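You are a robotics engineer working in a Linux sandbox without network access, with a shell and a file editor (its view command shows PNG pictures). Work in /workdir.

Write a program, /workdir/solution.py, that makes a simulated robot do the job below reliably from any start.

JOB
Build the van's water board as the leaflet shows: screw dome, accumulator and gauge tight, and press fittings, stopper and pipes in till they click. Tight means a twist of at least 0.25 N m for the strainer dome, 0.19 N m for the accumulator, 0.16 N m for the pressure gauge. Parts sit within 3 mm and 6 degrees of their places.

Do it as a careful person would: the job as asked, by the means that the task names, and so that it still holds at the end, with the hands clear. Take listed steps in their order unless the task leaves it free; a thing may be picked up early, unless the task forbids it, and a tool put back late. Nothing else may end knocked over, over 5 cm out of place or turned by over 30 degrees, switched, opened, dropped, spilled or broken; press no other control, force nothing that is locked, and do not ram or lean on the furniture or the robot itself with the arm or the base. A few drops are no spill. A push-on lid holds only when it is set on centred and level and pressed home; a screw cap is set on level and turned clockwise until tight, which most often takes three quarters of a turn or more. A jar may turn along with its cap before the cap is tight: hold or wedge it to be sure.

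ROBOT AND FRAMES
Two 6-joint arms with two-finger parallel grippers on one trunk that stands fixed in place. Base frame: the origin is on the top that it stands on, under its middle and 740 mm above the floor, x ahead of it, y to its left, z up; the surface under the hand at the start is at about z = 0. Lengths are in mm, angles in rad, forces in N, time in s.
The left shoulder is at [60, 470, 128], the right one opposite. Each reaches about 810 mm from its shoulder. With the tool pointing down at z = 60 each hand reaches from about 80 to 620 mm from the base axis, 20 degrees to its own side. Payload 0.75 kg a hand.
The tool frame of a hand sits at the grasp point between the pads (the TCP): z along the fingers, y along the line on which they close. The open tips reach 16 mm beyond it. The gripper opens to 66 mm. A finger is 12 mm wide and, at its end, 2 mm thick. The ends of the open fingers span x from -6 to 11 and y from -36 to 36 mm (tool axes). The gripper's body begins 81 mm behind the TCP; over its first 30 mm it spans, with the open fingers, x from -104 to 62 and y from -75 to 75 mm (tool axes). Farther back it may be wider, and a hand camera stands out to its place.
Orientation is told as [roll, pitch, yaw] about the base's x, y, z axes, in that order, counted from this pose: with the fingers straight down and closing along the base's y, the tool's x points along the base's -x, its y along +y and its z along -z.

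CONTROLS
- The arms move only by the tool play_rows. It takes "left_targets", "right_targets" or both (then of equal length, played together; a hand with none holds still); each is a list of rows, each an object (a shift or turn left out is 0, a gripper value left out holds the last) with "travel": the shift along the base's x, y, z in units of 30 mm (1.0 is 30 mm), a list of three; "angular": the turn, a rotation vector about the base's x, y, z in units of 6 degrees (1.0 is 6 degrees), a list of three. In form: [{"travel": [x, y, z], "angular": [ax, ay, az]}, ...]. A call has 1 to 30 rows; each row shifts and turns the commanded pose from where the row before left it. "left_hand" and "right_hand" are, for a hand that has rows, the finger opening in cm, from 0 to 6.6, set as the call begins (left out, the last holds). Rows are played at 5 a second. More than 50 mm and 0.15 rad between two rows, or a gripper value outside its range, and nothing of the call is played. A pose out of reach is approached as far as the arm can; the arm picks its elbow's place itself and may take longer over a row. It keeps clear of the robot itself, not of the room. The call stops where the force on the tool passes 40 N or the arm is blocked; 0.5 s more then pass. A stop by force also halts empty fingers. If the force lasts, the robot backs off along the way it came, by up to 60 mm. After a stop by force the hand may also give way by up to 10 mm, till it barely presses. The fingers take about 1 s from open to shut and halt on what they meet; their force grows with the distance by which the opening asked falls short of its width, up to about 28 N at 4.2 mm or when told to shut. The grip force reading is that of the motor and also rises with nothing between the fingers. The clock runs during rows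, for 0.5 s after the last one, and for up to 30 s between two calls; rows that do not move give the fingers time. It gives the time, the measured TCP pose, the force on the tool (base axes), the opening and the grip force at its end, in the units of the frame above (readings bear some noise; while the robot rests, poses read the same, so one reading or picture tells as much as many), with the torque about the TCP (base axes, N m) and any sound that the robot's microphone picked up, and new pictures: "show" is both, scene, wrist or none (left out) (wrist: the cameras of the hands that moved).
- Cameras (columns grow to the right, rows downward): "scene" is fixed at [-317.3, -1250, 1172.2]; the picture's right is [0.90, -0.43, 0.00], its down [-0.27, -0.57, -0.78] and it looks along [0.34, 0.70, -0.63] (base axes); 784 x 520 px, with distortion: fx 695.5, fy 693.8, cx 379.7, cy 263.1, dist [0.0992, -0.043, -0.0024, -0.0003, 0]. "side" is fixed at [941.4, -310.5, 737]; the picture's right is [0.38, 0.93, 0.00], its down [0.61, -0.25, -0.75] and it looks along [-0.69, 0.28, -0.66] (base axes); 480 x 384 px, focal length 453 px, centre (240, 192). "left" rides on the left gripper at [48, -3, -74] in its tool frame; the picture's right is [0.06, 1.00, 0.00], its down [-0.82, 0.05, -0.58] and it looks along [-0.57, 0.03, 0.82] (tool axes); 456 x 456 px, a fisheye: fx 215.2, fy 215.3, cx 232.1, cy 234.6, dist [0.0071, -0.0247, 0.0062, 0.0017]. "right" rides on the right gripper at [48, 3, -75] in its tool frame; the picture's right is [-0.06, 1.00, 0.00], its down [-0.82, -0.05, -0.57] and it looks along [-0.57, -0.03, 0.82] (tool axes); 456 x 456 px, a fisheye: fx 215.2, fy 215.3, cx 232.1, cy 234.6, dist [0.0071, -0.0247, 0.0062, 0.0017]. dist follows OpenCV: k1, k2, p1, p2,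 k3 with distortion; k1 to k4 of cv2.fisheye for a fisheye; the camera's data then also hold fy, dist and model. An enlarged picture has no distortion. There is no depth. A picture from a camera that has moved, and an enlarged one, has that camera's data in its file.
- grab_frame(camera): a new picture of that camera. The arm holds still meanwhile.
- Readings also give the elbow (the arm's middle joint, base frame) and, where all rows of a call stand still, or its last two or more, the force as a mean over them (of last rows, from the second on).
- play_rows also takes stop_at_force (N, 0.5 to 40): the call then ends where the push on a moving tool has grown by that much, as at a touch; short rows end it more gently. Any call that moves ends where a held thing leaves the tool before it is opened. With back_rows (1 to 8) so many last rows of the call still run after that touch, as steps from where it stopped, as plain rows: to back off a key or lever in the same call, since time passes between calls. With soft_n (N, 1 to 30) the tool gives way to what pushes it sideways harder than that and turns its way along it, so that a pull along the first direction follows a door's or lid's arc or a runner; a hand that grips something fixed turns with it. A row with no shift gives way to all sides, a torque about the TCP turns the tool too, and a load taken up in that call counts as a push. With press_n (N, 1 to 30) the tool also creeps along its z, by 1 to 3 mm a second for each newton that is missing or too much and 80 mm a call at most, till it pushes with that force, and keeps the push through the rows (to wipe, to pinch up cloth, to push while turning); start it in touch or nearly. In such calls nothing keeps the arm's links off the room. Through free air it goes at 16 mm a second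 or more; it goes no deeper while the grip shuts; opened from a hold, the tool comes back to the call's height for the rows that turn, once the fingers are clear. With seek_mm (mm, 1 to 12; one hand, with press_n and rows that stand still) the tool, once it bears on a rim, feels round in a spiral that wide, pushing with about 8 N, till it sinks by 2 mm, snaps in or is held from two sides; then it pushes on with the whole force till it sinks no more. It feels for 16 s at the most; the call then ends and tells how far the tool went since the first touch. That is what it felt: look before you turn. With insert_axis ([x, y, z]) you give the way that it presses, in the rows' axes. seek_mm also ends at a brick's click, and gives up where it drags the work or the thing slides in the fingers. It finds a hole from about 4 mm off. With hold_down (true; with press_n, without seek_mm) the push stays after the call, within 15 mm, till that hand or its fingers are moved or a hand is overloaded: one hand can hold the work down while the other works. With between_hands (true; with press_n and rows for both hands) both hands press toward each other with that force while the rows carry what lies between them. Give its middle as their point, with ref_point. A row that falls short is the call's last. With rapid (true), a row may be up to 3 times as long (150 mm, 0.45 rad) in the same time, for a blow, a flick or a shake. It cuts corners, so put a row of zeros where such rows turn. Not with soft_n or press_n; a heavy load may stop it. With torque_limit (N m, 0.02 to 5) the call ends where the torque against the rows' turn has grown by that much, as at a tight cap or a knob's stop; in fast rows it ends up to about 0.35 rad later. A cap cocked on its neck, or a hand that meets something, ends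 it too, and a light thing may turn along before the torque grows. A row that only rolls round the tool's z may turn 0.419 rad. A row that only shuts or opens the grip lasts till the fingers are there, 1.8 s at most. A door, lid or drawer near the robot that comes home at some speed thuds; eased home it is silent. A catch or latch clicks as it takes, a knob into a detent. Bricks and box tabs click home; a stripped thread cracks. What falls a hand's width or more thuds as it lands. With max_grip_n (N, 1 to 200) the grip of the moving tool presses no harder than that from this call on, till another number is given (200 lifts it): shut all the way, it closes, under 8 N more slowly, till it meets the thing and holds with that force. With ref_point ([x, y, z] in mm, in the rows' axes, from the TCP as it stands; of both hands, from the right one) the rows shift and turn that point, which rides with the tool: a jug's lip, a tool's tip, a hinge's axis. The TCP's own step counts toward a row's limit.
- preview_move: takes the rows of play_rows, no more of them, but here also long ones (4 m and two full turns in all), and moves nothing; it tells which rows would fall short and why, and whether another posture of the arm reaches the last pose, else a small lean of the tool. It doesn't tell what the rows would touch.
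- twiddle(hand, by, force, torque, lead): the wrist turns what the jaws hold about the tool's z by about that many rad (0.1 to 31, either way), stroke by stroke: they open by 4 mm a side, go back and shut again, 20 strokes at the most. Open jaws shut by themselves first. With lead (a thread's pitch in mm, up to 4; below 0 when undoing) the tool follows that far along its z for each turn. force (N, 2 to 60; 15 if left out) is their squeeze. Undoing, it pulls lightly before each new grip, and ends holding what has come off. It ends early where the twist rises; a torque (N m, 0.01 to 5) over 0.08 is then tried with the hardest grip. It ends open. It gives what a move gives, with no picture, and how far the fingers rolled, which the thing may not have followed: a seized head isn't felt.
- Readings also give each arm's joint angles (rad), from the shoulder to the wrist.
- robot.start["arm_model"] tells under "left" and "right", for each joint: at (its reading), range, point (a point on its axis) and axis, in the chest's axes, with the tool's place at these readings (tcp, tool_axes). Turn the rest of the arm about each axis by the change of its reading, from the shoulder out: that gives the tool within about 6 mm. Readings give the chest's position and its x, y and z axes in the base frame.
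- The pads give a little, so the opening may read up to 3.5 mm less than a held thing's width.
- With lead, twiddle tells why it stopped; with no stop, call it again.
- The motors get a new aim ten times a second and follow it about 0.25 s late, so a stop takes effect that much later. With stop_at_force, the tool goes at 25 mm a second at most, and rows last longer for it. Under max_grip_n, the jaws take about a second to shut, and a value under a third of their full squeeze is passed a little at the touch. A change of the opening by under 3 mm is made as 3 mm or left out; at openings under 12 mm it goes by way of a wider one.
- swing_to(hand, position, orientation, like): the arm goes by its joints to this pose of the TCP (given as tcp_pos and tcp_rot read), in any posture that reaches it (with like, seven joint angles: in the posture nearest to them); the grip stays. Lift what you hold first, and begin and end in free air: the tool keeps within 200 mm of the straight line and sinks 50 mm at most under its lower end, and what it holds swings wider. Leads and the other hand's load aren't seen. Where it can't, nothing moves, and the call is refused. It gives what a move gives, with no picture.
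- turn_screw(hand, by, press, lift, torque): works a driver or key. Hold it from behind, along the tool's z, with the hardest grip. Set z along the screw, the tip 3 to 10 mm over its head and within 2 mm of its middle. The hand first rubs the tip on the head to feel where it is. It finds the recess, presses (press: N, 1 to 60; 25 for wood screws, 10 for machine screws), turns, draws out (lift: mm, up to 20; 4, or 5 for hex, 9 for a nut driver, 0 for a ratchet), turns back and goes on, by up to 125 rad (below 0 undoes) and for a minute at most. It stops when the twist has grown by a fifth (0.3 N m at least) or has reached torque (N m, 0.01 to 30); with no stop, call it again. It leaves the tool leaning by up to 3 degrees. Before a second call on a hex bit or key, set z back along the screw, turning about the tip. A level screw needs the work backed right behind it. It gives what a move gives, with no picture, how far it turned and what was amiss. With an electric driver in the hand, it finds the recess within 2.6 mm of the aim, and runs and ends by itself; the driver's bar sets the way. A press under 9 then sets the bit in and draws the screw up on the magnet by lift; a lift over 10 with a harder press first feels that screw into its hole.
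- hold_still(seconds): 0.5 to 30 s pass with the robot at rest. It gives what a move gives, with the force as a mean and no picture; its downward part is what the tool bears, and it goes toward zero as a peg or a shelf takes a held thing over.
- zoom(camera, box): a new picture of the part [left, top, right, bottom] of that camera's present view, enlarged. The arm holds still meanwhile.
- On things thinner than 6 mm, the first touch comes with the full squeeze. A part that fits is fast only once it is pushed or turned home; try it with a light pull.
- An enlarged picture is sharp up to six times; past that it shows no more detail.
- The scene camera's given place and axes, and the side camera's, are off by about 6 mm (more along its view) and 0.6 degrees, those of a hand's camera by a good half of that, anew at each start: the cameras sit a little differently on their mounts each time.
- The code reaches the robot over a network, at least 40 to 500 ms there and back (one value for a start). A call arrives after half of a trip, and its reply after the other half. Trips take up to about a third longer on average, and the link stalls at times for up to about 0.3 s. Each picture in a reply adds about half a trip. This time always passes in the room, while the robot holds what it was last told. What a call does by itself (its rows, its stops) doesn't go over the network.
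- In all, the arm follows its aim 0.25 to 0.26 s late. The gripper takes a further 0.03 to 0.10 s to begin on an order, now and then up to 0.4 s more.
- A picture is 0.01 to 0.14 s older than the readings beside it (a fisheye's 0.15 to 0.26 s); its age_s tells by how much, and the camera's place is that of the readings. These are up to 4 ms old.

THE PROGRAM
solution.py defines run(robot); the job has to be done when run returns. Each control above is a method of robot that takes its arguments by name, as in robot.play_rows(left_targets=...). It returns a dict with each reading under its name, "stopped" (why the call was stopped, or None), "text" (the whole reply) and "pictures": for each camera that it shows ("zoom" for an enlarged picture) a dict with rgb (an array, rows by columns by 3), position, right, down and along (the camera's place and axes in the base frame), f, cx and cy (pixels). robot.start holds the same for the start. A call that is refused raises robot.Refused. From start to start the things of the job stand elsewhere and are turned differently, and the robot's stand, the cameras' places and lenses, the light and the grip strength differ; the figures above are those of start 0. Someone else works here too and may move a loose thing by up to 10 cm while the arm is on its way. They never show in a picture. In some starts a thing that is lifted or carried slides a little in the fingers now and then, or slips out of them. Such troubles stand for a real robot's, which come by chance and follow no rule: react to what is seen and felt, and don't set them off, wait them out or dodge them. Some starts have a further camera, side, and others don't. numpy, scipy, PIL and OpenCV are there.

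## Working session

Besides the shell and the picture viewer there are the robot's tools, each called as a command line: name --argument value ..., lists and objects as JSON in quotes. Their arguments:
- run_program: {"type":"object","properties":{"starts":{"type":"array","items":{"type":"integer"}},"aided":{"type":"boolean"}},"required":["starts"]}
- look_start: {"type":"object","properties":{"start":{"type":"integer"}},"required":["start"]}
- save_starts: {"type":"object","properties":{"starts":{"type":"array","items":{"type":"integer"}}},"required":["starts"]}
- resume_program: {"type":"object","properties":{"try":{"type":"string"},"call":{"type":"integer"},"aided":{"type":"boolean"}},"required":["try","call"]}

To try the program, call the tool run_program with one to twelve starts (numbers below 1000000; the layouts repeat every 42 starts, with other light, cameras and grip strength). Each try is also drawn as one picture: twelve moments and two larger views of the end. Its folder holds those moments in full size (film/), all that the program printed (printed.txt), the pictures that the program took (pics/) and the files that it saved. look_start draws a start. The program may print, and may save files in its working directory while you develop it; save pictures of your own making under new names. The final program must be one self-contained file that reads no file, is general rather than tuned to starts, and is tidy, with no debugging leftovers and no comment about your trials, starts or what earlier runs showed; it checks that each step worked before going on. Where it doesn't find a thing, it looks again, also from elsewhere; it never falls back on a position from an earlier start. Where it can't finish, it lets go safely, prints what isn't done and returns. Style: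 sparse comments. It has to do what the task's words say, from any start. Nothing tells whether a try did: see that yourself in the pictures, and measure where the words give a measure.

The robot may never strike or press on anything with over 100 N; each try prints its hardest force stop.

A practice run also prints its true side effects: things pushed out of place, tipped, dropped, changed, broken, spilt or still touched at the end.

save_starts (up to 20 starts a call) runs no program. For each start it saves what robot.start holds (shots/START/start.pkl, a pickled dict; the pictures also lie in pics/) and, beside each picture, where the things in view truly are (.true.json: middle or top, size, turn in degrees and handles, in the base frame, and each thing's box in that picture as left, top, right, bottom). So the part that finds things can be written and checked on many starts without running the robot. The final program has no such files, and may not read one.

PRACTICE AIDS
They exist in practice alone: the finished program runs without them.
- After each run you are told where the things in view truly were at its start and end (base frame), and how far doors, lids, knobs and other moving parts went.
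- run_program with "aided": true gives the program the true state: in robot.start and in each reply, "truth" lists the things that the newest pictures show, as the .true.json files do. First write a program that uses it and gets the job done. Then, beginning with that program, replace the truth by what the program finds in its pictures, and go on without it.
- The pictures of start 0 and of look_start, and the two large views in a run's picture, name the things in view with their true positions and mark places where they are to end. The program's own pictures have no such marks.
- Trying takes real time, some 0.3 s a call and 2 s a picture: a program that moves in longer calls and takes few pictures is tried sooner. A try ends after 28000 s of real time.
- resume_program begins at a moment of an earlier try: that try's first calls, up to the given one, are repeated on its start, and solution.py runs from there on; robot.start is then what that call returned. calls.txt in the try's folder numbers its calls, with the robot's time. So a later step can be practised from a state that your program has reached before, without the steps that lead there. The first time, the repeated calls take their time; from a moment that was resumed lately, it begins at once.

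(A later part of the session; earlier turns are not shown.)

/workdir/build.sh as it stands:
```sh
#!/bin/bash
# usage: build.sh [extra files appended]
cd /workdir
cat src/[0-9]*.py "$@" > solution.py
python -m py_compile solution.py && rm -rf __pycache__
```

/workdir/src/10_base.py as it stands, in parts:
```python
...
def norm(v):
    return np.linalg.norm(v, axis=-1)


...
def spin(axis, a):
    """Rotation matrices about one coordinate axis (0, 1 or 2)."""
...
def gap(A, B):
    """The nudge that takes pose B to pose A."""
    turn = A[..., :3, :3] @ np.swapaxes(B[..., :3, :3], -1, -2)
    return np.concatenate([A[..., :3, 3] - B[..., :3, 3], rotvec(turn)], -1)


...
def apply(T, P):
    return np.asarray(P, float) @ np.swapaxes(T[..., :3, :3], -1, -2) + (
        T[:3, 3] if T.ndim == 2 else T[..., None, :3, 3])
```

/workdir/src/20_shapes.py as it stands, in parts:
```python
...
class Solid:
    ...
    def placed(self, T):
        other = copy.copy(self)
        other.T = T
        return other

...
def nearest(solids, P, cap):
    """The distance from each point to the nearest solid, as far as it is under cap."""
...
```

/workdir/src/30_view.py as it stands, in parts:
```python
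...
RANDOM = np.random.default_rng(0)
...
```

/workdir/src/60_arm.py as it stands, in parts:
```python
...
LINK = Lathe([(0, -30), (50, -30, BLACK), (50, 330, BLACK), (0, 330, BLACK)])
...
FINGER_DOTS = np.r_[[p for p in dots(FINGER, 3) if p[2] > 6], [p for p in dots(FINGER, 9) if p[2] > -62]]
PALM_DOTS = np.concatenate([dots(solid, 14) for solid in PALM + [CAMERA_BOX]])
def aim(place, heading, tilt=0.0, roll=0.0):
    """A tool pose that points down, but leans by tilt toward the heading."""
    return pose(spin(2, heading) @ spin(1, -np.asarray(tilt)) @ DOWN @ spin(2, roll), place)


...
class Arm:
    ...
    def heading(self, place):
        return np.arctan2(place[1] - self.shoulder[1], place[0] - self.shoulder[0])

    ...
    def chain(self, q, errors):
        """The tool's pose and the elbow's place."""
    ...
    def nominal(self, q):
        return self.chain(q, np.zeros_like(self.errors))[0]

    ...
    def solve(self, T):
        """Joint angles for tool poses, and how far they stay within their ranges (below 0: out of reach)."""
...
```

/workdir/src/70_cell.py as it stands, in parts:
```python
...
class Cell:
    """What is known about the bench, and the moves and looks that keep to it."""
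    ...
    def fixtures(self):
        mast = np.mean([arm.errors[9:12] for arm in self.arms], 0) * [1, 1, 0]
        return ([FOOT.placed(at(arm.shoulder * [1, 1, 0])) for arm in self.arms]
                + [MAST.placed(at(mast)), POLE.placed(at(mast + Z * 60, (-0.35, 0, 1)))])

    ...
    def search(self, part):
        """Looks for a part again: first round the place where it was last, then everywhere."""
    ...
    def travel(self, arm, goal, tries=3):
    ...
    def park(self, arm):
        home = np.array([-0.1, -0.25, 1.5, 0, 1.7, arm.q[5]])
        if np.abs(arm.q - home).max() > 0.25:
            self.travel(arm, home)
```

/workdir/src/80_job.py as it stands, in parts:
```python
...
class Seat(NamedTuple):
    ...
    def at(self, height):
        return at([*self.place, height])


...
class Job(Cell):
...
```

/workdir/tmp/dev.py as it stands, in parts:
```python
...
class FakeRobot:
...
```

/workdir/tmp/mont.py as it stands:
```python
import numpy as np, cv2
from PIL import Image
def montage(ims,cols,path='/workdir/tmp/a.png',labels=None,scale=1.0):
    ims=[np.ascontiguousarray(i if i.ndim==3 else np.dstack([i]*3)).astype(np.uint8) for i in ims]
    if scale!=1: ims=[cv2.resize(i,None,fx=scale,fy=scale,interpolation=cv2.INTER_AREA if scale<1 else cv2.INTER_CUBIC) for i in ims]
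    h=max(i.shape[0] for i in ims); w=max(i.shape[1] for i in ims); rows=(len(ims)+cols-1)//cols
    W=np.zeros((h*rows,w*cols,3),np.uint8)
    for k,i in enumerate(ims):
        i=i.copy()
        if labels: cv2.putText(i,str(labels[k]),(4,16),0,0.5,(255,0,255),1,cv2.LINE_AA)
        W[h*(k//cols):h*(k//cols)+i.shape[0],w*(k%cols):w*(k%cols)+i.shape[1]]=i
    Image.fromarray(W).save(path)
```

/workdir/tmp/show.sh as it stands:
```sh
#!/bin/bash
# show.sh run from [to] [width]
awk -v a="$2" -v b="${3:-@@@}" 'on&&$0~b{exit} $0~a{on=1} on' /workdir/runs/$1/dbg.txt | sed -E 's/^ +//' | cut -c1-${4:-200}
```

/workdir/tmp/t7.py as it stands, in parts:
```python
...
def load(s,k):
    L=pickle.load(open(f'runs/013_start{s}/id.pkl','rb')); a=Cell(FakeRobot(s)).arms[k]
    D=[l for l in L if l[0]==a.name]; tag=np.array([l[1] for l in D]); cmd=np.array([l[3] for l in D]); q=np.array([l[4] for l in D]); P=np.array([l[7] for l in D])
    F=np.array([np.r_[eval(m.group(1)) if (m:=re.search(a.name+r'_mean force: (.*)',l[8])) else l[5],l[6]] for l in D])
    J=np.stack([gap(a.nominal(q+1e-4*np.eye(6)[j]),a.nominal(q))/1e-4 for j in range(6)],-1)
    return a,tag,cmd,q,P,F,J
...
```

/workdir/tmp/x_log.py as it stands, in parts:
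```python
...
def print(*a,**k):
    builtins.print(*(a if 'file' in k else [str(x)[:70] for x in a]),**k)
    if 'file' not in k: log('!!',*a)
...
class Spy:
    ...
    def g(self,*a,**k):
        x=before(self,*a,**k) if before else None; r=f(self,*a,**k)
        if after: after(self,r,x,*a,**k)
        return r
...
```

View /workdir/runs/019_start38/film.png

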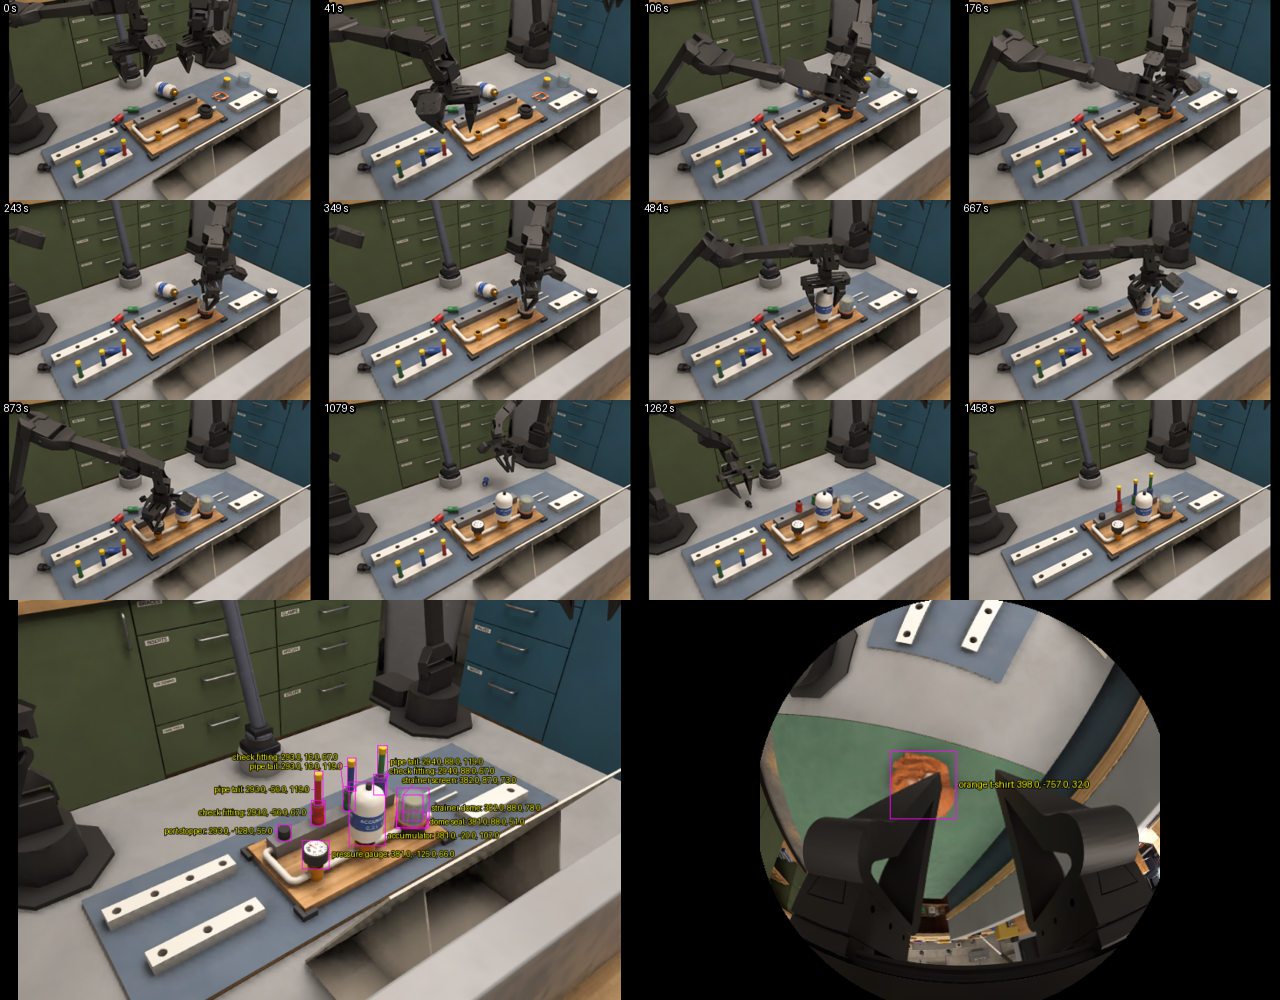

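```bash
cd /workdir && cat src/50_find.py; grep -E "seen (blue|green|red)" runs/019_start38/dbg.txt | cut -c1-150 | head -8;  grep -A6 "PICK blue pipe" runs/019_start38/dbg.txt | grep seen; tmp/show.sh 019_start38 "PICK blue pipe" "INSTALL green pipe" | grep -E "hold|seen"
```

```text
# ---------------------------------------------------------------- finding things

def survey_heights():
    eye = np.array([330, 0, 2e4])
    rays = unit(grid(np.arange(0, 720, 2), np.arange(-600, 600, 2), [0]) - eye)
    heights = eye[2] + rays[:, 2] * np.minimum(cast(GROUND, eye, rays)[0], -eye[2] / rays[:, 2])
    return cv2.erode(np.float32(heights).reshape(360, 600), np.ones((3, 3)))


HEIGHTS = survey_heights()


def ground(P):
    return sample(HEIGHTS, (P[..., 1::-1] + [600, 0]) / 2, cv2.INTER_NEAREST)


def posed(part, middle, heading, tilt):
    R = spin(2, heading) @ spin(1, tilt)
    return pose(R, middle - R @ part.middle)


def dropped(part, T):
    shell = apply(T, part.shell)
    return shifted(T, Z * (ground(shell) - shell[..., 2]).max(-1)[..., None])


def tone(rgb):
    return np.log(np.asarray(rgb, np.float32) + 25)


def split(tones):
    light = tones @ np.full(3, 1 / 3, np.float32)
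    return light, np.sqrt((tones - light[..., None]) ** 2 @ np.ones(3, np.float32))


class Evidence:
    """A view compared with the known scene: what is odd in it may be explained by a further thing.
    Veils are solids whose looks are not known."""

    def __init__(self, view, scene, veils):
        self.view = view
        depth, colour, owner = view.render(scene + veils, 2)
        valid = view.usable * cv2.erode(np.float32((owner >= 0) & (owner < len(scene))), np.ones((5, 5)))
        seen = tone(cv2.GaussianBlur(view.rgb, (0, 0), 0.8))
        difference = seen - tone(np.minimum(colour, view.white))
        light, hue = split(difference)
        weight = (valid * np.exp(-(hue / 0.08) ** 2 - (light / 0.25) ** 2))[..., None]
        sums = cv2.GaussianBlur(cv2.resize(np.dstack([weight * difference, weight]), None, fx=0.125, fy=0.125,
                                           interpolation=cv2.INTER_AREA), (0, 0), 6)
        lighting = cv2.resize(sums[..., :3] / (sums[..., 3:] + 0.02), valid.shape[::-1])
        difference -= lighting
        for k in np.flatnonzero(np.bincount(owner[valid > 0]) > 1500):
            difference[owner == k] -= np.median(difference[(owner == k) & (valid > 0)][::5], 0).clip(-0.2, 0.2)
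        light, hue = split(difference)
        odd = np.log1p((light / np.where(light > 0, 0.09, 0.25)) ** 2 + (hue / (0.05 + 0.1 * split(tone(colour))[1])) ** 2)
        odd = cv2.morphologyEx(np.float32(np.minimum(odd, 3)), cv2.MORPH_OPEN, np.ones((3, 3)))
        self.seen = np.dstack([seen - lighting, odd])
        self.behind = np.dstack([colour, depth * valid])

    def support(self, points, colours, opacity=1.0):
        """How much better these colours fit the picture at these points than the backdrop does, and where they show."""
        uv = self.view.project(points)
        seen, behind = sample(self.seen, uv), sample(self.behind, uv, cv2.INTER_NEAREST)
        shown = behind[..., 3] > norm(points - self.view.eye) - 3
        model = tone(np.minimum(behind[..., :3] + opacity * (colours - behind[..., :3]), self.view.white))
        light, hue = split(seen[..., :3] - model)
        wrong = np.log1p((light / 0.3 / opacity) ** 2 + (hue / (0.08 + 0.3 * split(model)[1]) / opacity) ** 2)
        return shown * (seen[..., 3] - 0.5 - np.minimum(wrong, 3) * (0.3 + 0.7 * seen[..., 3] / 3)), shown

    def weigh(self, thing, poses):
        """The support for a thing at each of these poses and the area that shows of it, in pixels."""
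        points, normals, colours, areas = thing.coat
        points, normals = apply(poses, points), normals @ np.swapaxes(poses[:, :3, :3], 1, 2)
        sight = self.view.eye - points
        which, spot = np.nonzero(np.einsum("nki,nki->nk", sight, normals) > 0)
        points, normals, sight = points[which, spot], normals[which, spot], sight[which, spot]
        pixels = areas[spot] * (sight * normals).sum(1) * self.view.focal[0] ** 2 / np.maximum(norm(sight), 50) ** 3
        return np.array([np.bincount(which, pixels * value, len(poses))
                         for value in self.support(points, lit(colours[spot], normals[:, 2]), thing.opacity)])


def weigh(thing, poses, evidence):
    return sum((e.weigh(thing, poses) for e in evidence), np.zeros((2, len(poses))))


def likely_places(part, evidence, count):
    """Places where the part's key colour shows in the views."""
    xs, ys = np.arange(20, 700, 5), np.arange(-590, 590, 5)
    floor = grid(xs, ys, [0])
    floor[:, 2] = np.minimum(ground(floor), RACK_TOP)
    heat = -np.inf
    for height in part.key_heights:
        support, shown = np.sum([e.support(floor + Z * height, lit(part.key, 0.7), part.opacity) for e in evidence], 0)
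        level = np.float32(support / (shown + 1)).reshape(len(xs), -1)
        heat = np.maximum(heat, cv2.GaussianBlur(np.maximum(level, 0), (0, 0), part.radius / 8).ravel())
    places = []
    while len(places) < count and heat.max() > 0.02:
        places.append(floor[heat.argmax()])
        heat[norm(floor - places[-1]) < 1.5 * part.radius + 15] = 0
    return places


def search_near(part, place, evidence, spread):
    """A few poses near a place at which the part explains the views best."""
    def from_numbers(v):
        return posed(part, v[..., :3], v[..., 3], v[..., 4])

    def score(v):
        poses = from_numbers(v)
        sunk = dropped(part, poses)[:, 2, 3] - poses[:, 2, 3]
        support = weigh(part, poses, evidence)[0]
        return support - np.abs(support) * (sunk / 15) ** 2

    probe = dropped(part, posed(part, place, np.zeros(1), np.ones(1)))
    evidence = sorted(evidence, key=lambda e: -e.weigh(part, probe)[1, 0])[:4]
    n = 500
    tries = np.c_[place + RANDOM.normal(0, spread, (n, 3)), RANDOM.uniform(0, 2 * np.pi, n), RANDOM.choice(part.rests, n)]
    tries[:, :3] = apply(dropped(part, from_numbers(tries)), part.middle[None])[:, 0]
    tries = tries[np.argsort(-score(tries))]
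    found = []
    for _ in range(4):
        found.append(from_numbers(climb(score, tries[0], np.diag([4, 4, 2, 0.25, 0.1]) ** 2, 6, 70)))
        if np.divide(*weigh(part, found[0][None], evidence)[:, 0] + [0, 1]) < 0.1:
            return []
        axes = from_numbers(tries)[:, :3, 2]
        tries = tries[np.argsort(angle(axes, axes[0]) < 1.0, kind="stable")]
    return found


def refine(thing, views, scene, spread, searches=(4, 2, 2)):
    """Fits thing.T to its edges in the views; spread is the covariance of its present pose.
    Gives the share of edges found."""
    first, prior, bias = thing.T, inv(spread), looseness(thing, 0.3, 0.008)
    for search in searches:
        start = thing.T
        edges = [Edges(view, [thing], scene + [thing], search, spacing=2.0, contrast=22 * thing.opacity) for view in views]
        for scale in np.geomspace(search * 0.7, max(search * 0.15, 0.8), 5):
            curvature, slope, found = prior, prior @ gap(thing.T, first), []
            for e in edges:
                points = apply(thing.T @ inv(start), e.points)
                error, J = e.error(points), e.gradient(points, thing.T[:3, 3])
                weighted = J.T * e.trust(error, scale) * EDGE_WORTH
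                weighted = inv(np.eye(6) + weighted @ J @ bias) @ weighted
                curvature, slope = curvature + weighted @ J, slope + weighted @ error
                leeway = 0.5 + e.sigma + 0.3 * e.view.focal[0] / norm(points - e.view.eye)
                found += list((np.abs(error) < leeway) & (e.weight > 0))
            thing.T = nudged(thing.T, -np.linalg.solve(curvature, slope))
    return sum(found) / (len(found) + 5)


def looseness(thing, shift, turn, pivot=None):
    """The covariance of a thing's pose if it may shift, and turn about a pivot, by these amounts."""
    lever = np.eye(6)
    lever[:3, 3:] = np.cross(np.eye(3), thing.T[:3, 3] - (thing.centre if pivot is None else pivot)).T
    return lever @ np.diag(np.r_[np.ones(3) * shift, np.ones(3) * turn] ** 2) @ lever.T


 seen blue fitting [340.9 -252.6 20.6] [.55 .84 -.01] [37.3 .77 1.6] [35.0 .75 1.6]
 seen green fitting [190.9 -93.6 20.7] [.61 .80 .03] [62.7 .92 1.8] [60.8 .91 1.8]
 seen red fitting [214.0 -168.1 21.0] [-.34 .94 .01] [77.1 .92 1.9] [75.3 .91 1.9]
 seen blue pipe [380.0 -369.9 49.1] [-.00 .01 1.0] [34.1 .93 .99] [22.4 .78 1.2]
 seen green pipe [380.0 -300.1 49.0] [.01 .00 1.0] [13.7 .81 .69]
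 seen red pipe [380.0 -230.6 48.8] [.00 .01 1.0] [26.0 .93 1.1]
 seen blue fitting [340.8 -252.4 20.7] [.54 .84 -.00] moved [-.01 .16 .15] [50.8 .76 1.8]
 seen blue fitting [100.0 140.5 12.8] [-.71 .71 .01] moved [-.13 -.07 -.19] [84.1 .96 1.8]
 seen blue pipe [379.9 -369.6 48.5] [.00 -.01 1.0] moved [-.15 .25 -.69] [43.0 .93 1.2]
seen blue pipe [379.9 -369.6 48.5] [.00 -.01 1.0] moved [-.15 .25 -.69] [43.0 .93 1.2]
hold [100, 101] [10.6 .65 .43] [3.7 .42 .43] [1.7 .13 2.0 -.16 1.9 .08]
hold [102, 103] [11.4 .62 .56] [9.0 .65 .38] [-.28 .05 1.0 .10 1.3 -.05]
seen blue pipe [294.1 108.3 119.1] [-.00 .00 1.0] moved [-.50 -.88 .45] [35.7 .90 1.0] [35.5 .90 1.0]
```

```bash
cd /workdir && cat src/30_view.py; cat tmp/dev.py
```

```text
# ---------------------------------------------------------------- pictures

PIXEL_ORIGIN = 0.5
FISHEYE_RIM = 1.085
EDGE_WORTH = 0.1
RANDOM = np.random.default_rng(0)


class View:
    """A picture with its lens and the camera's pose T (columns: right, down, along, position)."""

    def __init__(self, picture):
        self.rgb = np.asarray(picture["rgb"], np.float32)
        self.white = np.full(3, 255.0)
        self.focal = np.array([picture["f"], picture.get("fy", picture["f"])], float)
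        self.centre = np.array([picture["cx"], picture["cy"]], float) - PIXEL_ORIGIN
        self.dist = picture.get("dist")
        self.fisheye = picture.get("model") == "fisheye"
        axes = np.array([picture["right"], picture["down"], picture["along"]], float).T
        self.T = pose(Rotation.from_matrix(axes).as_matrix(), picture["position"])
        self.usable = np.ones(self.rgb.shape[:2], np.float32)
        if self.fisheye:
            rows, columns = np.indices(self.usable.shape)
            self.usable *= np.hypot(columns - self.centre[0], rows - self.centre[1]) < FISHEYE_RIM * self.focal[0]

    @property
    def eye(self):
        return self.T[:3, 3]

    def bend(self, t):
        k = self.dist
        return 1 + t * t * (k[0] + t * t * (k[1] + t * t * (k[2] + t * t * k[3])))

    def distort(self, ab):
        if self.dist is None:
            return ab
        k1, k2, p1, p2, k3 = self.dist
        a, b = ab[..., 0], ab[..., 1]
        rr = a * a + b * b
        scale = 1 + rr * (k1 + rr * (k2 + rr * k3))
        return np.stack([a * scale + 2 * p1 * a * b + p2 * (rr + 2 * a * a),
                         b * scale + p1 * (rr + 2 * b * b) + 2 * p2 * a * b], -1)

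    def lens(self, P):
        """Pixels of points given in the camera's frame."""
        if self.fisheye:
            r = np.hypot(P[..., :1], P[..., 1:2]) + 1e-9
            t = np.minimum(np.arctan2(r, P[..., 2:]), 1.5)
            return self.centre + self.focal * P[..., :2] * (t * self.bend(t) / r)
        ab = P[..., :2] / np.maximum(P[..., 2:], 1e-3)
        return self.centre + self.focal * self.distort(ab if self.dist is None else np.clip(ab, -1.3, 1.3))

    def project(self, P):
        return self.lens((P - self.eye) @ self.T[:3, :3])

    def rays(self, uv):
        seen = (np.asarray(uv, float) - self.centre) / self.focal
        if self.fisheye:
            t = r = norm(seen)[..., None] + 1e-9
            for _ in range(6):
                t = r / self.bend(np.minimum(t, 1.3))
            local = np.concatenate([seen / r * np.sin(t), np.cos(t)], -1)
        else:
            ab = seen
            for _ in range(8):
                ab = ab + seen - self.distort(ab)
            local = unit(np.concatenate([ab, np.ones_like(ab[..., :1])], -1))
        return local @ self.T[:3, :3].T

    def render(self, solids, step):
        """Images of the solids' depth, colour and index, cast at every step-th pixel."""
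        height, width = self.usable.shape
        rows, columns = (np.arange(n // step) * step + (step - 1) / 2 for n in (height, width))
        depth, colour, owner = cast(solids, self.eye, self.rays(grid(rows, columns)[:, ::-1]))
        image = np.c_[np.minimum(depth, 1e4), owner, colour].reshape(len(rows), -1, 5).astype(np.float32)
        sharp = cv2.resize(image[..., :2], (width, height), interpolation=cv2.INTER_NEAREST)
        return sharp[..., 0], cv2.resize(image[..., 2:], (width, height)), sharp[..., 1].astype(int)

    def hide(self, solids):
        self.usable = self.usable * cv2.erode(np.float32(self.render(solids, 3)[0] >= 1e4), np.ones((7, 7)))

    def probes(self, scene, step):
        """Pixels that should show the kit board or its margin, with their points and colours."""
        uv = grid(*(np.arange(3, n, step) for n in self.usable.shape[::-1]))
        uv = uv[sample(self.usable, uv) > 0.99]
        rays = self.rays(uv)
        depth, colour, _ = cast(scene, self.eye, rays)
        points = self.eye + rays * np.minimum(depth, 1e4)[:, None]
        near = BOARD.distance(points) < 55
        return uv[near], points[near], colour[near]

    def balance(self, scene):
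        uv, _, colour = self.probes(scene, 9)
        if len(uv) > 20:
            gain = np.median(colour / (sample(self.rgb, uv) + 1), 0).astype(np.float32)
            self.rgb, self.white = self.rgb * gain, self.white * gain


def sample(image, uv, how=cv2.INTER_LINEAR):
    flat = np.asarray(uv, np.float32).reshape(-1, 2)
    padded = np.zeros((len(flat) // 1024 + 1, 1024, 2), np.float32)
    padded.reshape(-1, 2)[:len(flat)] = flat
    values = cv2.remap(image, padded, None, how).reshape((-1,) + image.shape[2:])
    return values[:len(flat)].reshape(np.shape(uv)[:-1] + image.shape[2:])


class Edges:
    """Points on the edges of some solids that a view should show, and where its picture has them."""

    def __init__(self, view, solids, scene, search, spacing=3.0, contrast=22.0):
        self.view = view
        points, steps, owner = [], [], []
        for k, solid in enumerate(solids):
            p, step = solid.edges(apply(inv(solid.T), view.eye))
            points.append(apply(solid.T, p))
            steps.append(step @ solid.T[:3, :3].T)
            owner.append(np.full(len(p), k))
        points, steps, owner = map(np.concatenate, (points, steps, owner))
        uv = view.project(points)
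        along = view.project(points + steps) - uv
        run = np.cumsum(np.minimum(norm(along), spacing)) // spacing
        keep = np.flatnonzero((np.diff(run, prepend=0) > 0) & (sample(view.usable, uv) > 0.99))
        points, owner, uv, along = points[keep], owner[keep], uv[keep], unit(along[keep])
        normal = along[:, ::-1] * [1, -1]

        sides = uv[:, None] + normal[:, None] * np.array([-1.6, -0.06, 0.06, 1.6])[:, None]
        depth, colour, _ = cast(scene, view.eye, view.rays(sides.reshape(-1, 2)))
        depth, colour = depth.reshape(-1, 4), np.minimum(colour, view.white).reshape(-1, 4, 3)
        step = colour[:, 2] - colour[:, 1]
        clutter = norm(colour[:, 1] - colour[:, 0]) + norm(colour[:, 3] - colour[:, 2])
        distance = norm(points - view.eye)
        good = (depth[:, 1:3].max(1) > distance - 0.5) & (depth.min(1) > 0.8 * distance - 5)
        good &= (norm(step) > contrast) & (clutter < 0.6 * norm(step)) & np.isfinite(depth).all(1)
        self.points, self.owner, self.normal = points[good], owner[good], normal[good]
        blur = np.array([s.blur for s in solids])[self.owner] * view.focal[0] / distance[good]
        self.sigma = np.hypot(0.3, blur)
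        self.match(uv[good], along[good], colour[good, 0], colour[good, 3], search)

    def match(self, uv, along, before, after, search):
        offsets = np.arange(-search - 2, search + 2.1, 0.5)
        line = uv[:, None] + self.normal[:, None] * offsets[:, None]
        profile = sum(sample(self.view.rgb, line + k * along[:, None], cv2.INTER_CUBIC) for k in (-1, 0, 1)) / 3
        usable = sample(self.view.usable, line) > 0.99
        step = after - before
        size = norm(step)[:, None]
        level = np.einsum("nsc,nc->ns", profile, unit(step))
        slope = level[:, 5:-3] - level[:, 3:-5] + 0.5 * (level[:, 6:-2] - level[:, 2:-6])
        wrong = norm(profile[:, :-8] - before[:, None]) ** 2 + norm(profile[:, 8:] - after[:, None]) ** 2
        score = np.minimum(slope / size, 0.6) / (1 + wrong / (60 + 0.3 * size) ** 2)
        score *= (usable[:, :-8] & usable[:, 8:]) * (1 - 0.3 * (offsets[4:-4] / search) ** 2)
        peak = (slope[:, 1:-1] >= slope[:, :-2]) & (slope[:, 1:-1] > slope[:, 2:]) & (slope[:, 1:-1] > 8)
        score = np.where(peak, score[:, 1:-1], 0)
        rows, best = np.arange(len(uv)), score.argmax(1)
        a, b, c = (slope[rows, best + k] for k in range(3))
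        shift = offsets[5:-5][best] + 0.25 * np.clip((a - c) / np.minimum(a - 2 * b + c, -1e-6), -1, 1)
        self.seen = uv + self.normal * shift[:, None]
        self.weight = np.clip(score[rows, best] * 4 - 0.15, 0, 1)

    def error(self, points=None):
        uv = self.view.project(self.points if points is None else points)
        return np.sum((uv - self.seen) * self.normal, -1)

    def gradient(self, points, pivot):
        """Change of the error as the points shift and turn about the pivot."""
        by_shift = ((self.error(points + 0.01 * np.eye(3)[:, None]) - self.error(points)) / 0.01).T
        return np.c_[by_shift, np.cross(points - pivot, by_shift)]

    def trust(self, error, scale):
        return self.weight / self.sigma ** 2 / (1 + (error / np.hypot(scale, self.sigma)) ** 2) ** 2


def climb(score, mean, spread, rounds, batch):
    """Maximises a score over parameter vectors by the cross-entropy method; spread is a covariance."""
    for _ in range(rounds):
        tries = RANDOM.multivariate_normal(mean, spread, batch, check_valid="ignore")
        tries[0] = mean
        best = tries[np.argsort(-score(tries))[:batch // 7]]
        spread = 0.7 * (best - mean).T @ (best - mean) / len(best) + 0.15 * spread
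        mean = best.mean(0)
    return mean


def align_camera(view, scene, spread):
    """Brings view.T near the truth by matching colours."""
    def features(rgb):
        log = np.log(rgb + 10.0)
        light = log.mean(-1)
        return np.stack([light * 1.2, (log[..., 0] - log[..., 2]) * 2, (log[..., 1] - light) * 3], -1).astype(np.float32)

    def agreement(nudges):
        seen = sample(image, view.lens(apply(inv(nudged(view.T, nudges)), points)))
        valid, error = seen[..., 3] > 0.99, seen[..., :3] - features(colour)
        error -= ((error * valid[..., None]).sum(1) / (valid.sum(1)[:, None] + 1))[:, None]
        return (valid / (1 + (error ** 2).sum(-1) / 0.09)).sum(1) / (valid.sum(1) + 0.1 * len(points))

    _, points, colour = view.probes(scene, 7)
    image = np.dstack([features(cv2.GaussianBlur(view.rgb, (0, 0), 2)), view.usable])
    if len(points) > 50:
        view.T = nudged(view.T, climb(agreement, np.zeros(6), spread, 10, 200))


def locate_camera(view, solids, scene, prior, searches):
    """Fits view.T to the solids' edges. Gives the share of edges found and the fit's information matrix."""
    first = view.T
    for search in searches:
        edges = Edges(view, solids, scene, search, spacing=4.0)
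        if len(edges.points) < 30:
            return 0.0, np.zeros((6, 6))
        for scale in np.geomspace(search * 0.7, max(search * 0.15, 0.6), 6):
            error, J = edges.error(), -edges.gradient(edges.points, view.eye)
            weighted = J.T * edges.trust(error, scale) * EDGE_WORTH
            step = np.linalg.solve(weighted @ J + prior, -weighted @ error - prior @ gap(view.T, first))
            view.T = nudged(view.T, step)
    found = (np.abs(edges.error()) < 0.6 + edges.sigma) & (edges.weight > 0)
    return found.mean(), weighted @ J


import os; os.environ['OMP_NUM_THREADS']='1'; os.environ['OPENBLAS_NUM_THREADS']='1'
import sys,pickle,time,glob; sys.path[:0]=['/workdir/tmp']
for _f in sorted(glob.glob('/workdir/src/[0-9]*.py')): exec(compile(open(_f).read(),_f,'exec'))
from mont import montage
cv2.setNumThreads(1)
np.set_printoptions(linewidth=200,suppress=True,precision=2)
def unpack(d):
    v=View.__new__(View); v.__dict__.update(d); dec=lambda x:cv2.imdecode(x,-1) if x.ndim==1 else x; v.rgb=np.float32(dec(v.rgb)*v.white/255); v.usable=np.float32(dec(v.usable)); return v
class FakeRobot:
    class Refused(Exception): pass
    def __init__(s,n): s.start=pickle.load(open(f'/workdir/shots/{n}/start.pkl','rb'))
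def outline(view,solids,scene=None,scale=1,mask=True,im=None):
    if im is None:
        im=np.clip(view.rgb+(1-view.usable[...,None])*[0,30,0]*mask,0,255).astype(np.uint8)
        im=cv2.resize(im,None,fx=scale,fy=scale,interpolation=cv2.INTER_CUBIC)
    if not solids: return im
    e=Edges(view,solids,scene or SCENERY+solids,2,spacing=3,contrast=10)
    for (u,v),er,w in zip(view.project(e.points),e.error(),e.weight):
        c=(255,0,0) if w<=0 else (0,255,0) if abs(er)<.8 else (255,0,255)
        cv2.circle(im,(int(((u+.5)*scale-.5)*16),int(((v+.5)*scale-.5)*16)),10,c,-1,cv2.LINE_AA,4)
    return im
```

```bash
cd /workdir && cat tmp/t3.py tmp/t2.py tmp/t6.py; ls tmp | head -60; ls runs | tr '\n' ' '; du -sh runs; df -h . | tail -1
```

```text
from t2 import *
LAY=pickle.load(open('tmp/lay.pkl','rb'))
NAME={'seal':'dome seal','screen':'strainer screen','dome':'strainer dome','accumulator':'accumulator','gauge':'pressure gauge','fitting':'check fitting','stopper':'port stopper','pipe':'pipe tail'}
def truth(s,part):
    l=LAY[s%42]; y0=[t for t in l if t['name']=='water kit board'][0]['centre'][1]
    t=min((t for t in l if t['name']==NAME[part.name.split()[-1]]),key=lambda t:norm(t['centre']-Y*y0-part.centre))
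    return t['centre']-Y*y0,t['tilt']
if __name__=='__main__':
  for s in map(int,sys.argv[1:]):
    c,V=load(s); t=time.time(); c.find_leaflet(V)
    l=LAY[s%42]; y0=[t for t in l if t['name']=='water kit board'][0]['centre'][1]
    print(s,apply(c.leaflet.T,[96.5,0,133])+Y*y0-[t for t in l if 'leaflet' in t['name']][0]['centre'],round(time.time()-t,1))
    for n in c.parts:
        p=c.parts[n]; t=time.time()
        if not c.find(p,V): print('  ',n,'none'); continue
        m,tilt=truth(s,p)
        dt=np.degrees(angle(p.axis,Z))-tilt
        if norm(p.centre-m)>2.5 or abs(dt)>5 or p.debug[0][1]<.6: print('  %-14s'%n,(p.centre-m).round(1),tilt,round(dt,1),*p.debug[:3],round(time.time()-t,1))
    pickle.dump(({n:p.T for n,p in c.parts.items()},c.leaflet.T),open(f'tmp/det{s}.pkl','wb'))
from dev import *
def load(s,run='011'):
    V,E=pickle.load(open(f'/workdir/runs/{run}_start{s}/views.pkl','rb')); c=Cell(FakeRobot(s%42))
    for a,e in zip(c.arms,E): a.errors=e
    return c,[unpack(v) for v in V]
if __name__=='__main__':
    ims=[]
    for s,k in ((12,6),(8,8),(25,5),(39,11)):
        c,V=load(s); t=time.time(); e=Evidence(V[k],c.scene()); print(time.time()-t)
        ims+=[np.clip(V[k].rgb,0,255),e.seen[...,3]*85*(e.behind[...,3]>0)]
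    montage(ims,4,scale=.9)
from t3 import *
import dev
def loaded(s):
    c,V=load(s); det,lf=pickle.load(open(f'/workdir/tmp/det{s}.pkl','rb')); c.leaflet=LEAFLET.placed(lf)
    for n,T in det.items(): c.parts[n].T=T
    return c,V
GOALS={'seal':(*STRAINER,65),'screen':(*STRAINER,51),'dome':(*STRAINER,56),'accumulator':(*TANK_BOSS,48),'gauge':(*GAUGE_BOSS,48),**{f'{k} fitting':(*PORTS[k],37) for k in COLOURS},'stopper':(*PORTS['spare'],37),**{f'{k} pipe':(*PORTS[k],79) for k in COLOURS}}
_d=dev.dijkstra; last=[0]
def d(*a,**k):
    r=_d(*a,**k); last[0]=r[0][1:3].min() if len(r[0])<4 else r[0][1],len(r[0]); return r
dev.dijkstra=d
if __name__=='__main__':
  for s in map(int,sys.argv[1:]):
    c,V=loaded(s); print(s,end=': ')
    for n,g in GOALS.items():
        p=c.parts[n]; t=time.time(); G=at(g)
        try:
            A,B=plan(p,G,30,c.arms,c.obstacles([p])); h=inv(A.tool)@A.T
            print(n[:2]+n[-2:],'%.1f'%last[0][0],A.arm.name[0],round(np.degrees(np.arctan2(h[0,2],-h[2,2]))),'' if B.T is G else f'via {B.T[:2,3].round()} {last[0][1]} {time.time()-t:.0f}s',end='| ')
        except Trouble: print(n,'--',end=' | ')
        p.T=G
    print()
P1.pkl
a.png
b.png
ba.py
cam.py
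db.py
det0.pkl
det11.pkl
det12.pkl
det16.pkl
det17.pkl
det19.pkl
det25.pkl
det32.pkl
det33.pkl
det38.pkl
det39.pkl
det8.pkl
dev.py
fixT.pkl
follow.py
geo.py
grip.py
kfit.py
kfit2.py
kfit3.py
kin.pkl
kin0.py
lay.pkl
lay.py
lay2.py
loc1.py
meas.py
misc.py
mont.py
o.txt
o1
pba.py
show.sh
sides.png
t1.py
t2.py
t3.py
t4.py
t5.py
t6.py
t7.py
t8.py
v1.pkl
v2.pkl
x_exp.py
x_id.py
x_log.py
x_r.py
x_survey.py
004_start0 005_start0 006_start38 006_start39 006_start5 007_start12 007_start20 007_start39 007_start4 007_start5 007_start8 008_start5 009_start5 010_start5 011_start0 011_start11 011_start12 011_start16 011_start17 011_start19 011_start25 011_start32 011_start33 011_start38 011_start39 011_start8 012_start0 012_start16 012_start17 012_start19 012_start39 013_start0 013_start17 013_start19 013_start39 014_start0 014_start16 014_start17 014_start19 014_start25 015_start25 016_start25 017_start25 018_start0 018_start12 018_start16 018_start38 019_start0 019_start38 2.7G	runs
/dev/vda        252G  4.6G   77G   6% /
```

```bash
cd /workdir && grep -h "out of reach" runs/01[2-9]_start*/dbg.txt | sed -E 's/ F \[[^]]*\]//; s/hand out of reach, approached as far as the arm can//' | awk '{k=$4 $5; if(!(k in s)){s[k]=1; print}}' | cut -c1-250 | shuf -n 16 --random-source=build.sh
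```

```text
  #1584 t2851 r6 [177.9 -390.0 37.7] 21.6 right : row 3 (row 3: the arm would meet the robot's body; short by 4.0 mm and 0.0 rad) [1.1 -.28 2.6 -.29 1.1 .18]
  #1570 t2832 r6 [177.6 -390.9 35.2] 21.9 right : row 4 (row 4: the arm would meet the robot's body; short by 6.0 mm and 0.0 rad) [1.1 -.26 2.6 -.29 1.1 .19]
  #603 t1084 r2 [374.6 -10.6 123.0] .89 right : row 1 (row 1: the arm is stretched; short by 8.0 mm and 0.017 rad) [.89 1.0 .23 .04 1.9 -2.5]
  #543 t983 r6 [411.1 -40.1 151.3] 3.9 right : row 5 (row 5: the arm is stretched; short by 9.0 mm and 0.017 rad) [.82 .99 .23 .02 1.9 -2.4]
  #1594 t3391 r6 [245.0 -482.7 36.2] 20.0 right : row 3 (row 3: the arm would meet the robot's body; short by 6.0 mm and 0.0 rad) [-.41 -.43 2.7 .55 .69 1.9]
  #1531 t2781 r6 [177.5 -391.2 34.8] 22.6 right : row 4 (row 4: the arm would meet the robot's body; short by 7.0 mm and 0.0 rad) [1.0 -.24 2.6 -.29 1.1 .19]
  #611 t1188 r6 [176.6 -394.8 39.4] 13.1 right : row 3 (row 3: the arm would meet the robot's body; short by 6.0 mm and 0.0 rad) [.41 -.35 2.6 .01 1.1 .02]
  #582 t1150 r6 [176.0 -394.5 36.7] 15.0 right : row 3 (row 3: the arm would meet the robot's body; short by 3.0 mm and 0.0 rad) [.41 -.31 2.6 .02 1.1 .02]
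  #1575 t3369 r6 [244.4 -480.9 35.3] 20.1 right : row 3 (row 3: the arm would meet the robot's body; short by 5.0 mm and 0.0 rad) [-.40 -.44 2.7 .55 .68 1.9]
  #1556 t2814 r6 [179.3 -391.1 36.1] 22.1 right : row 4 (row 4: the arm would meet the robot's body; short by 6.0 mm and 0.0 rad) [1.0 -.25 2.6 -.29 1.1 .18]
  #589 t1159 r6 [176.2 -394.8 40.1] 14.9 right : row 3 (row 3: the arm would meet the robot's body; short by 5.0 mm and 0.0 rad) [.41 -.32 2.6 .02 1.2 .02]
  #1577 t2842 r6 [177.5 -389.8 37.6] 21.8 right : row 3 (row 3: the arm would meet the robot's body; short by 4.0 mm and 0.0 rad) [1.1 -.27 2.6 -.29 1.1 .18]
  #849 t1683 r10 tip [522.3 -44.6 105.5] [-.96 .25] w 40.2 32.2 right : row 2 (row 2: the arm would meet the other arm; short by 8.0 mm and 0.0 rad) [.92 .81 .81 -.47 1.3 1.3]
  #1552 t2809 r6 [176.4 -390.0 40.9] 22.0 right : row 3 (row 3: the arm would meet the robot's body; short by 6.0 mm and 0.0 rad) [1.1 -.27 2.6 -.28 1.1 .19]
  #1538 t2791 r6 [177.6 -391.2 37.4] 22.5 right : row 4 (row 4: the arm would meet the robot's body; short by 7.0 mm and 0.0 rad) [1.0 -.25 2.6 -.29 1.1 .18]
  #1504 t3219 l6 [61.5 23.5 23.5] 30.1 left : row 5 (row 5: the arm would meet the robot's body; short by 3.0 mm and 0.0 rad) [1.4 .30 2.0 .75 .55 -1.3]
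```

```bash
cd /workdir && cat > tmp/x_guard.py <<'E'
import pickle,time
def run(robot):
    c=Job(robot); out=[]; t0=time.time()
    arm=c.arms[1]
    c.park(c.arms[0])
    for phase in (0,1):
        p=np.array([300,-420,110.] if phase==0 else [230,-80,110.])
        c.travel(arm,arm.solve(aim(p,arm.heading(p)))[0]); n=0
        while n<(300 if phase==0 else 150):
            a=RANDOM.uniform(-.7,1.8) if phase==0 else RANDOM.uniform(-1.4,1.0)
            P=(arm.shoulder*[1,1,0] if phase==0 else 0)+spin(2,a)@X*(RANDOM.uniform(100,200) if phase==0 else RANDOM.uniform(40,120))+Z*RANDOM.uniform(12,50)
            T=aim(P,RANDOM.uniform(0,6.3),RANDOM.uniform(0,1.1),RANDOM.uniform(0,6.3)); q,s=arm.solve(T)
            if s<0: continue
            qs=arm.q+(1-np.linspace(1,0,31)[:,None]**1.7)*(q-arm.q); Ts=arm.nominal(qs); m=gap(Ts[1:],Ts[:-1])
            try: r=robot.preview_move(right_targets=[{"travel": (d[:3] / 30).tolist(), "angular": (np.degrees(d[3:]) / 6).tolist()} for d in m])
            except robot.Refused as e: print(e); continue
            if n<2: print(r['text'][:600],list(r))
            out.append((qs,r['text'])); n+=1
    pickle.dump(out,open('g.pkl','wb')); print(time.time()-t0)
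E
./build.sh tmp/x_guard.py
```

```text
(no output)
```

run_program --starts '[0]' --aided true

```text
start 0: the program ran to its end; ended at 36 s after 453 calls; force stops 0; side effects: none; picture: runs/020_start0/film.png
truly, at the start (base frame, mm): dome seal middle [325.0, 230.0, 19.0], turned -90.0 degrees; strainer screen middle [199.0, -32.0, 31.0], turned 141.0 degrees; strainer dome middle [327.0, 314.0, 34.0], turned -34.0 degrees; accumulator middle [241.0, 249.0, 36.0], turned -14.0 degrees; pressure gauge middle [336.0, 420.0, 23.0], turned -108.0 degrees; check fitting middle [441.0, -384.0, 21.0], turned -84.0 degrees; pipe tail middle [380.0, -320.0, 49.0], turned -90.0 degrees; check fitting middle [331.0, -408.0, 21.0], turned -161.0 degrees; pipe tail middle [380.0, -390.0, 49.0], turned -90.0 degrees; check fitting middle [304.0, -247.0, 21.0], turned 148.0 degrees; pipe tail middle [380.0, -250.0, 49.0], turned -90.0 degrees; port stopper middle [180.0, -413.0, 13.0], turned 103.0 degrees; manifold plate middle [340.0, -20.0, 36.0], turned -90.0 degrees; water kit board middle [330.0, -20.0, 15.0], turned -90.0 degrees; water board leaflet middle [607.0, 32.0, 133.0], turned -89.0 degrees
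truly, at the end (base frame, mm): dome seal middle [325.0, 230.0, 19.0], turned -90.0 degrees; strainer screen middle [199.0, -32.0, 31.0], turned 141.0 degrees; strainer dome middle [327.0, 314.0, 34.0], turned -34.0 degrees; accumulator middle [241.0, 249.0, 36.0], turned -14.0 degrees; pressure gauge middle [336.0, 420.0, 23.0], turned -108.0 degrees; check fitting middle [441.0, -384.0, 21.0], turned -84.0 degrees; pipe tail middle [380.0, -320.0, 49.0], turned -90.0 degrees; check fitting middle [331.0, -408.0, 21.0], turned -161.0 degrees; pipe tail middle [380.0, -390.0, 49.0], turned -90.0 degrees; check fitting middle [304.0, -247.0, 21.0], turned 148.0 degrees; pipe tail middle [380.0, -250.0, 49.0], turned -90.0 degrees; port stopper middle [180.0, -413.0, 13.0], turned 103.0 degrees; manifold plate middle [340.0, -20.0, 36.0], turned -90.0 degrees; water kit board middle [330.0, -20.0, 15.0], turned -90.0 degrees; water board leaflet middle [607.0, 32.0, 133.0], turned -89.0 degrees
every row is in reach ['stopped', 'text', 'every row is in reach', 'truth', 'pictures']
right hand would fall short: row 14, 15, 16, 17, 18, 19, 20, 21, 22, 23, 24, 25 (row 14: the arm would meet the robot's body; short by 8.0 mm and 0.105 rad; no clear posture reaches the last pose from here) ['stopped', 'text', 'right hand would fall short', 'truth', 'pictures']
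right hand would fall short: row 14, 15, 16, 17, 18, 19, 20, 21, 22, 23, 24, 25, 26, 27, 28, 29, 30 (row 14: the arm would meet the robot's body; short by 9.0 mm and 0.175 rad; no clear posture reaches the last pose from here) ['stopped', 'text', 'right hand would fall short', 'truth', 'pictures']
every row is in reach ['stopped', 'text', 'every row is in reach', 'truth', 'pictures']
81.151451587677
```

```bash
cd /workdir && cat > tmp/t9.py <<'E'
from dev import *
import collections
c=Cell(FakeRobot(0)); arm=c.arms[1]
D=pickle.load(open('runs/020_start0/g.pkl','rb'))
print(collections.Counter((k>=300,(re.findall(r'\(row \d+: ([^;]*)',t) or ['ok'])[0]) for k,(q,t) in enumerate(D)))
def feats(q):
    T,el=arm.chain(q,arm.errors); F=c.fixtures()
    pts=np.r_[FINGER_DOTS+Y*33,(FINGER_DOTS+Y*33)*[1,-1,1]]
    ua=[LINK.placed(at(arm.shoulder,el-arm.shoulder))]
    return [nearest(o,apply(T,p),150).min() for o in (F,ua) for p in (pts,PALM_DOTS,np.zeros((1,3)),Z*[[-60],[-100],[-145],[-172]])]
B=[];G=[]
for k,(qs,t) in enumerate(D):
    m=re.search(r"\(row (\d+): the arm would meet the robot's body; short by ([\d.]+) mm and ([\d.]+)",t)
    if m:
        r=int(m[1]); g=gap(arm.nominal(qs[r]),arm.nominal(qs[r-1])); f=np.clip(float(m[2])/norm(g[:3]),0,1)
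        B.append((k,qs[r]-f*(qs[r]-qs[r-1])))
    elif 'every' in t: G.append((k,qs[-1]))
pickle.dump((B,G),open('tmp/guard.pkl','wb'))
for ph in (0,1):
  for n,S in (('bound',B),('free',G)):
    f=np.array([feats(q) for k,q in S if (k>=300)==ph]); print(ph,n,len(f)); print(np.percentile(f,[0,10,50,90,100],axis=0).round())
    print(' min',np.percentile(f[:,:2].min(1),[0,10,25,50,75,90,100]).round())
E
python tmp/t9.py
```

```text
Counter({(False, 'ok'): 159, (False, "the arm would meet the robot's body"): 141, (True, "the arm would meet the robot's body"): 91, (True, 'ok'): 59})
0 bound 141
[[ -8. -15.   7.  47.  30.   2.  96.  77.]
 [  4.  11.  30.  73.  42.  31. 104.  95.]
 [ 20.  24.  50.  89.  57.  44. 121. 114.]
 [ 28.  41.  67. 100.  74.  65. 138. 133.]
 [ 45.  77.  83. 106.  92.  85. 150. 150.]]
 min [-15.   4.  11.  15.  21.  25.  36.]
0 free 159
[[ -4. -30.  11.  44.  38. -23.  97.  64.]
 [  6.  10.  33.  72.  61.  28. 118. 104.]
 [ 27.  41.  63.  93.  82.  63. 144. 136.]
 [ 50.  98.  81. 122. 117. 109. 150. 150.]
 [ 69. 141.  87. 142. 149. 141. 150. 150.]]
 min [-30.   2.  13.  26.  36.  47.  69.]
1 bound 91
[[-16. -27.   1.  17. 150. 150. 150. 150.]
 [ -8. -19.  25.  37. 150. 150. 150. 150.]
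 [  1.  -9.  51.  57. 150. 150. 150. 150.]
 [ 47.  11.  99.  76. 150. 150. 150. 150.]
 [ 86.  54. 144.  84. 150. 150. 150. 150.]]
 min [-27. -19. -16. -10.  -4.  -1.   6.]
1 free 59
[[-11. -22.   4.  27. 148. 135. 150. 150.]
 [ -2. -15.  21.  39. 150. 150. 150. 150.]
 [ 11.  13.  45.  66. 150. 150. 150. 150.]
 [ 31.  52.  64.  90. 150. 150. 150. 150.]
 [ 56.  84.  67. 107. 150. 150. 150. 150.]]
 min [-22. -15.  -6.   4.  17.  27.  51.]
```

```bash
cd /workdir && cat > tmp/t10.py <<'E'
from dev import *
from scipy.optimize import least_squares
c=Cell(FakeRobot(0)); arm=c.arms[1]
B,G=pickle.load(open('tmp/guard.pkl','rb'))
TB=np.array([arm.nominal(q) for k,q in B if k<300]); TG=np.array([arm.nominal(q) for k,q in G if k<300])
def box(P,c,h,top):
    d=np.stack([abs(P[...,0]-c[0])-h[0],abs(P[...,1]-c[1])-h[1],P[...,2]-top],-1); return norm(np.maximum(d,0))+np.minimum(d.max(-1),0)
def model(p,T):
    pts=np.array([[0,0,p[0]],[0,0,p[1]],[0,0,-100],[0,0,-150],[0,p[2],p[3]],[0,-p[2],p[3]],[-p[16],0,-110],[p[17],0,-100]])
    r=np.array([p[4],p[5],p[6],p[7],p[8],p[8],20,20])
    P=apply(T,pts)-[60,-470,0]
    return (np.minimum(box(P,(p[9],0),p[10:12],p[12]),box(P,(p[13],0),(p[14],p[18]),p[15]))-r)
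best=[]
for k in range(40):
    p0=np.array([0,-50,40,-70,30,50,50,40,30,0,80,80,20,0,50,120,60,40,50.])+RANDOM.normal(0,15,19)
    f=lambda p:np.r_[model(p,TB).min(1),np.minimum(model(p,TG).min(1),0),(p-p0)*.01]
    r=least_squares(f,p0,loss='soft_l1',f_scale=2,max_nfev=60); best.append((r.cost,r.x))
for cst,x in sorted(best,key=lambda b:b[0])[:4]:
    print(round(cst),x.round(),np.percentile(model(x,TB).min(1),[0,10,50,90,100]).round(),np.bincount(model(x,TB).argmin(1)))
E
python tmp/t10.py
```

```text
799 [  3. -55.  34. -28.  66.  30.  64.  23.  97. -26.  62.  27.  60.  -1.   2.  28.  63.  33.  48.] [-10.  -4.   1.   6.  23.] [ 0  0  0  0 66 75]
821 [ 30.  -9.  35. -29.  15.  83.  40.  29.  98. -16.  52.  27.  59. -31.  27.  51.  71.  43.  39.] [-8. -3.  1.  7. 28.] [ 0  1  0  0 66 74]
826 [ 20. -50.  34. -30.  47.  15.  68.  45.  97. -39.  42.  43.  41. -20.  57.  61.  76.  36.  27.] [-8. -4.  0.  7. 26.] [ 0  0  0  0 67 74]
827 [-13. -58.  34. -30.  35.  48.  32.   4.  99. -36.  41.  43.  36.  -8.  44.  60.  85.  54.  26.] [-8. -4.  0.  7. 24.] [ 0  0  0  0 67 74]
```

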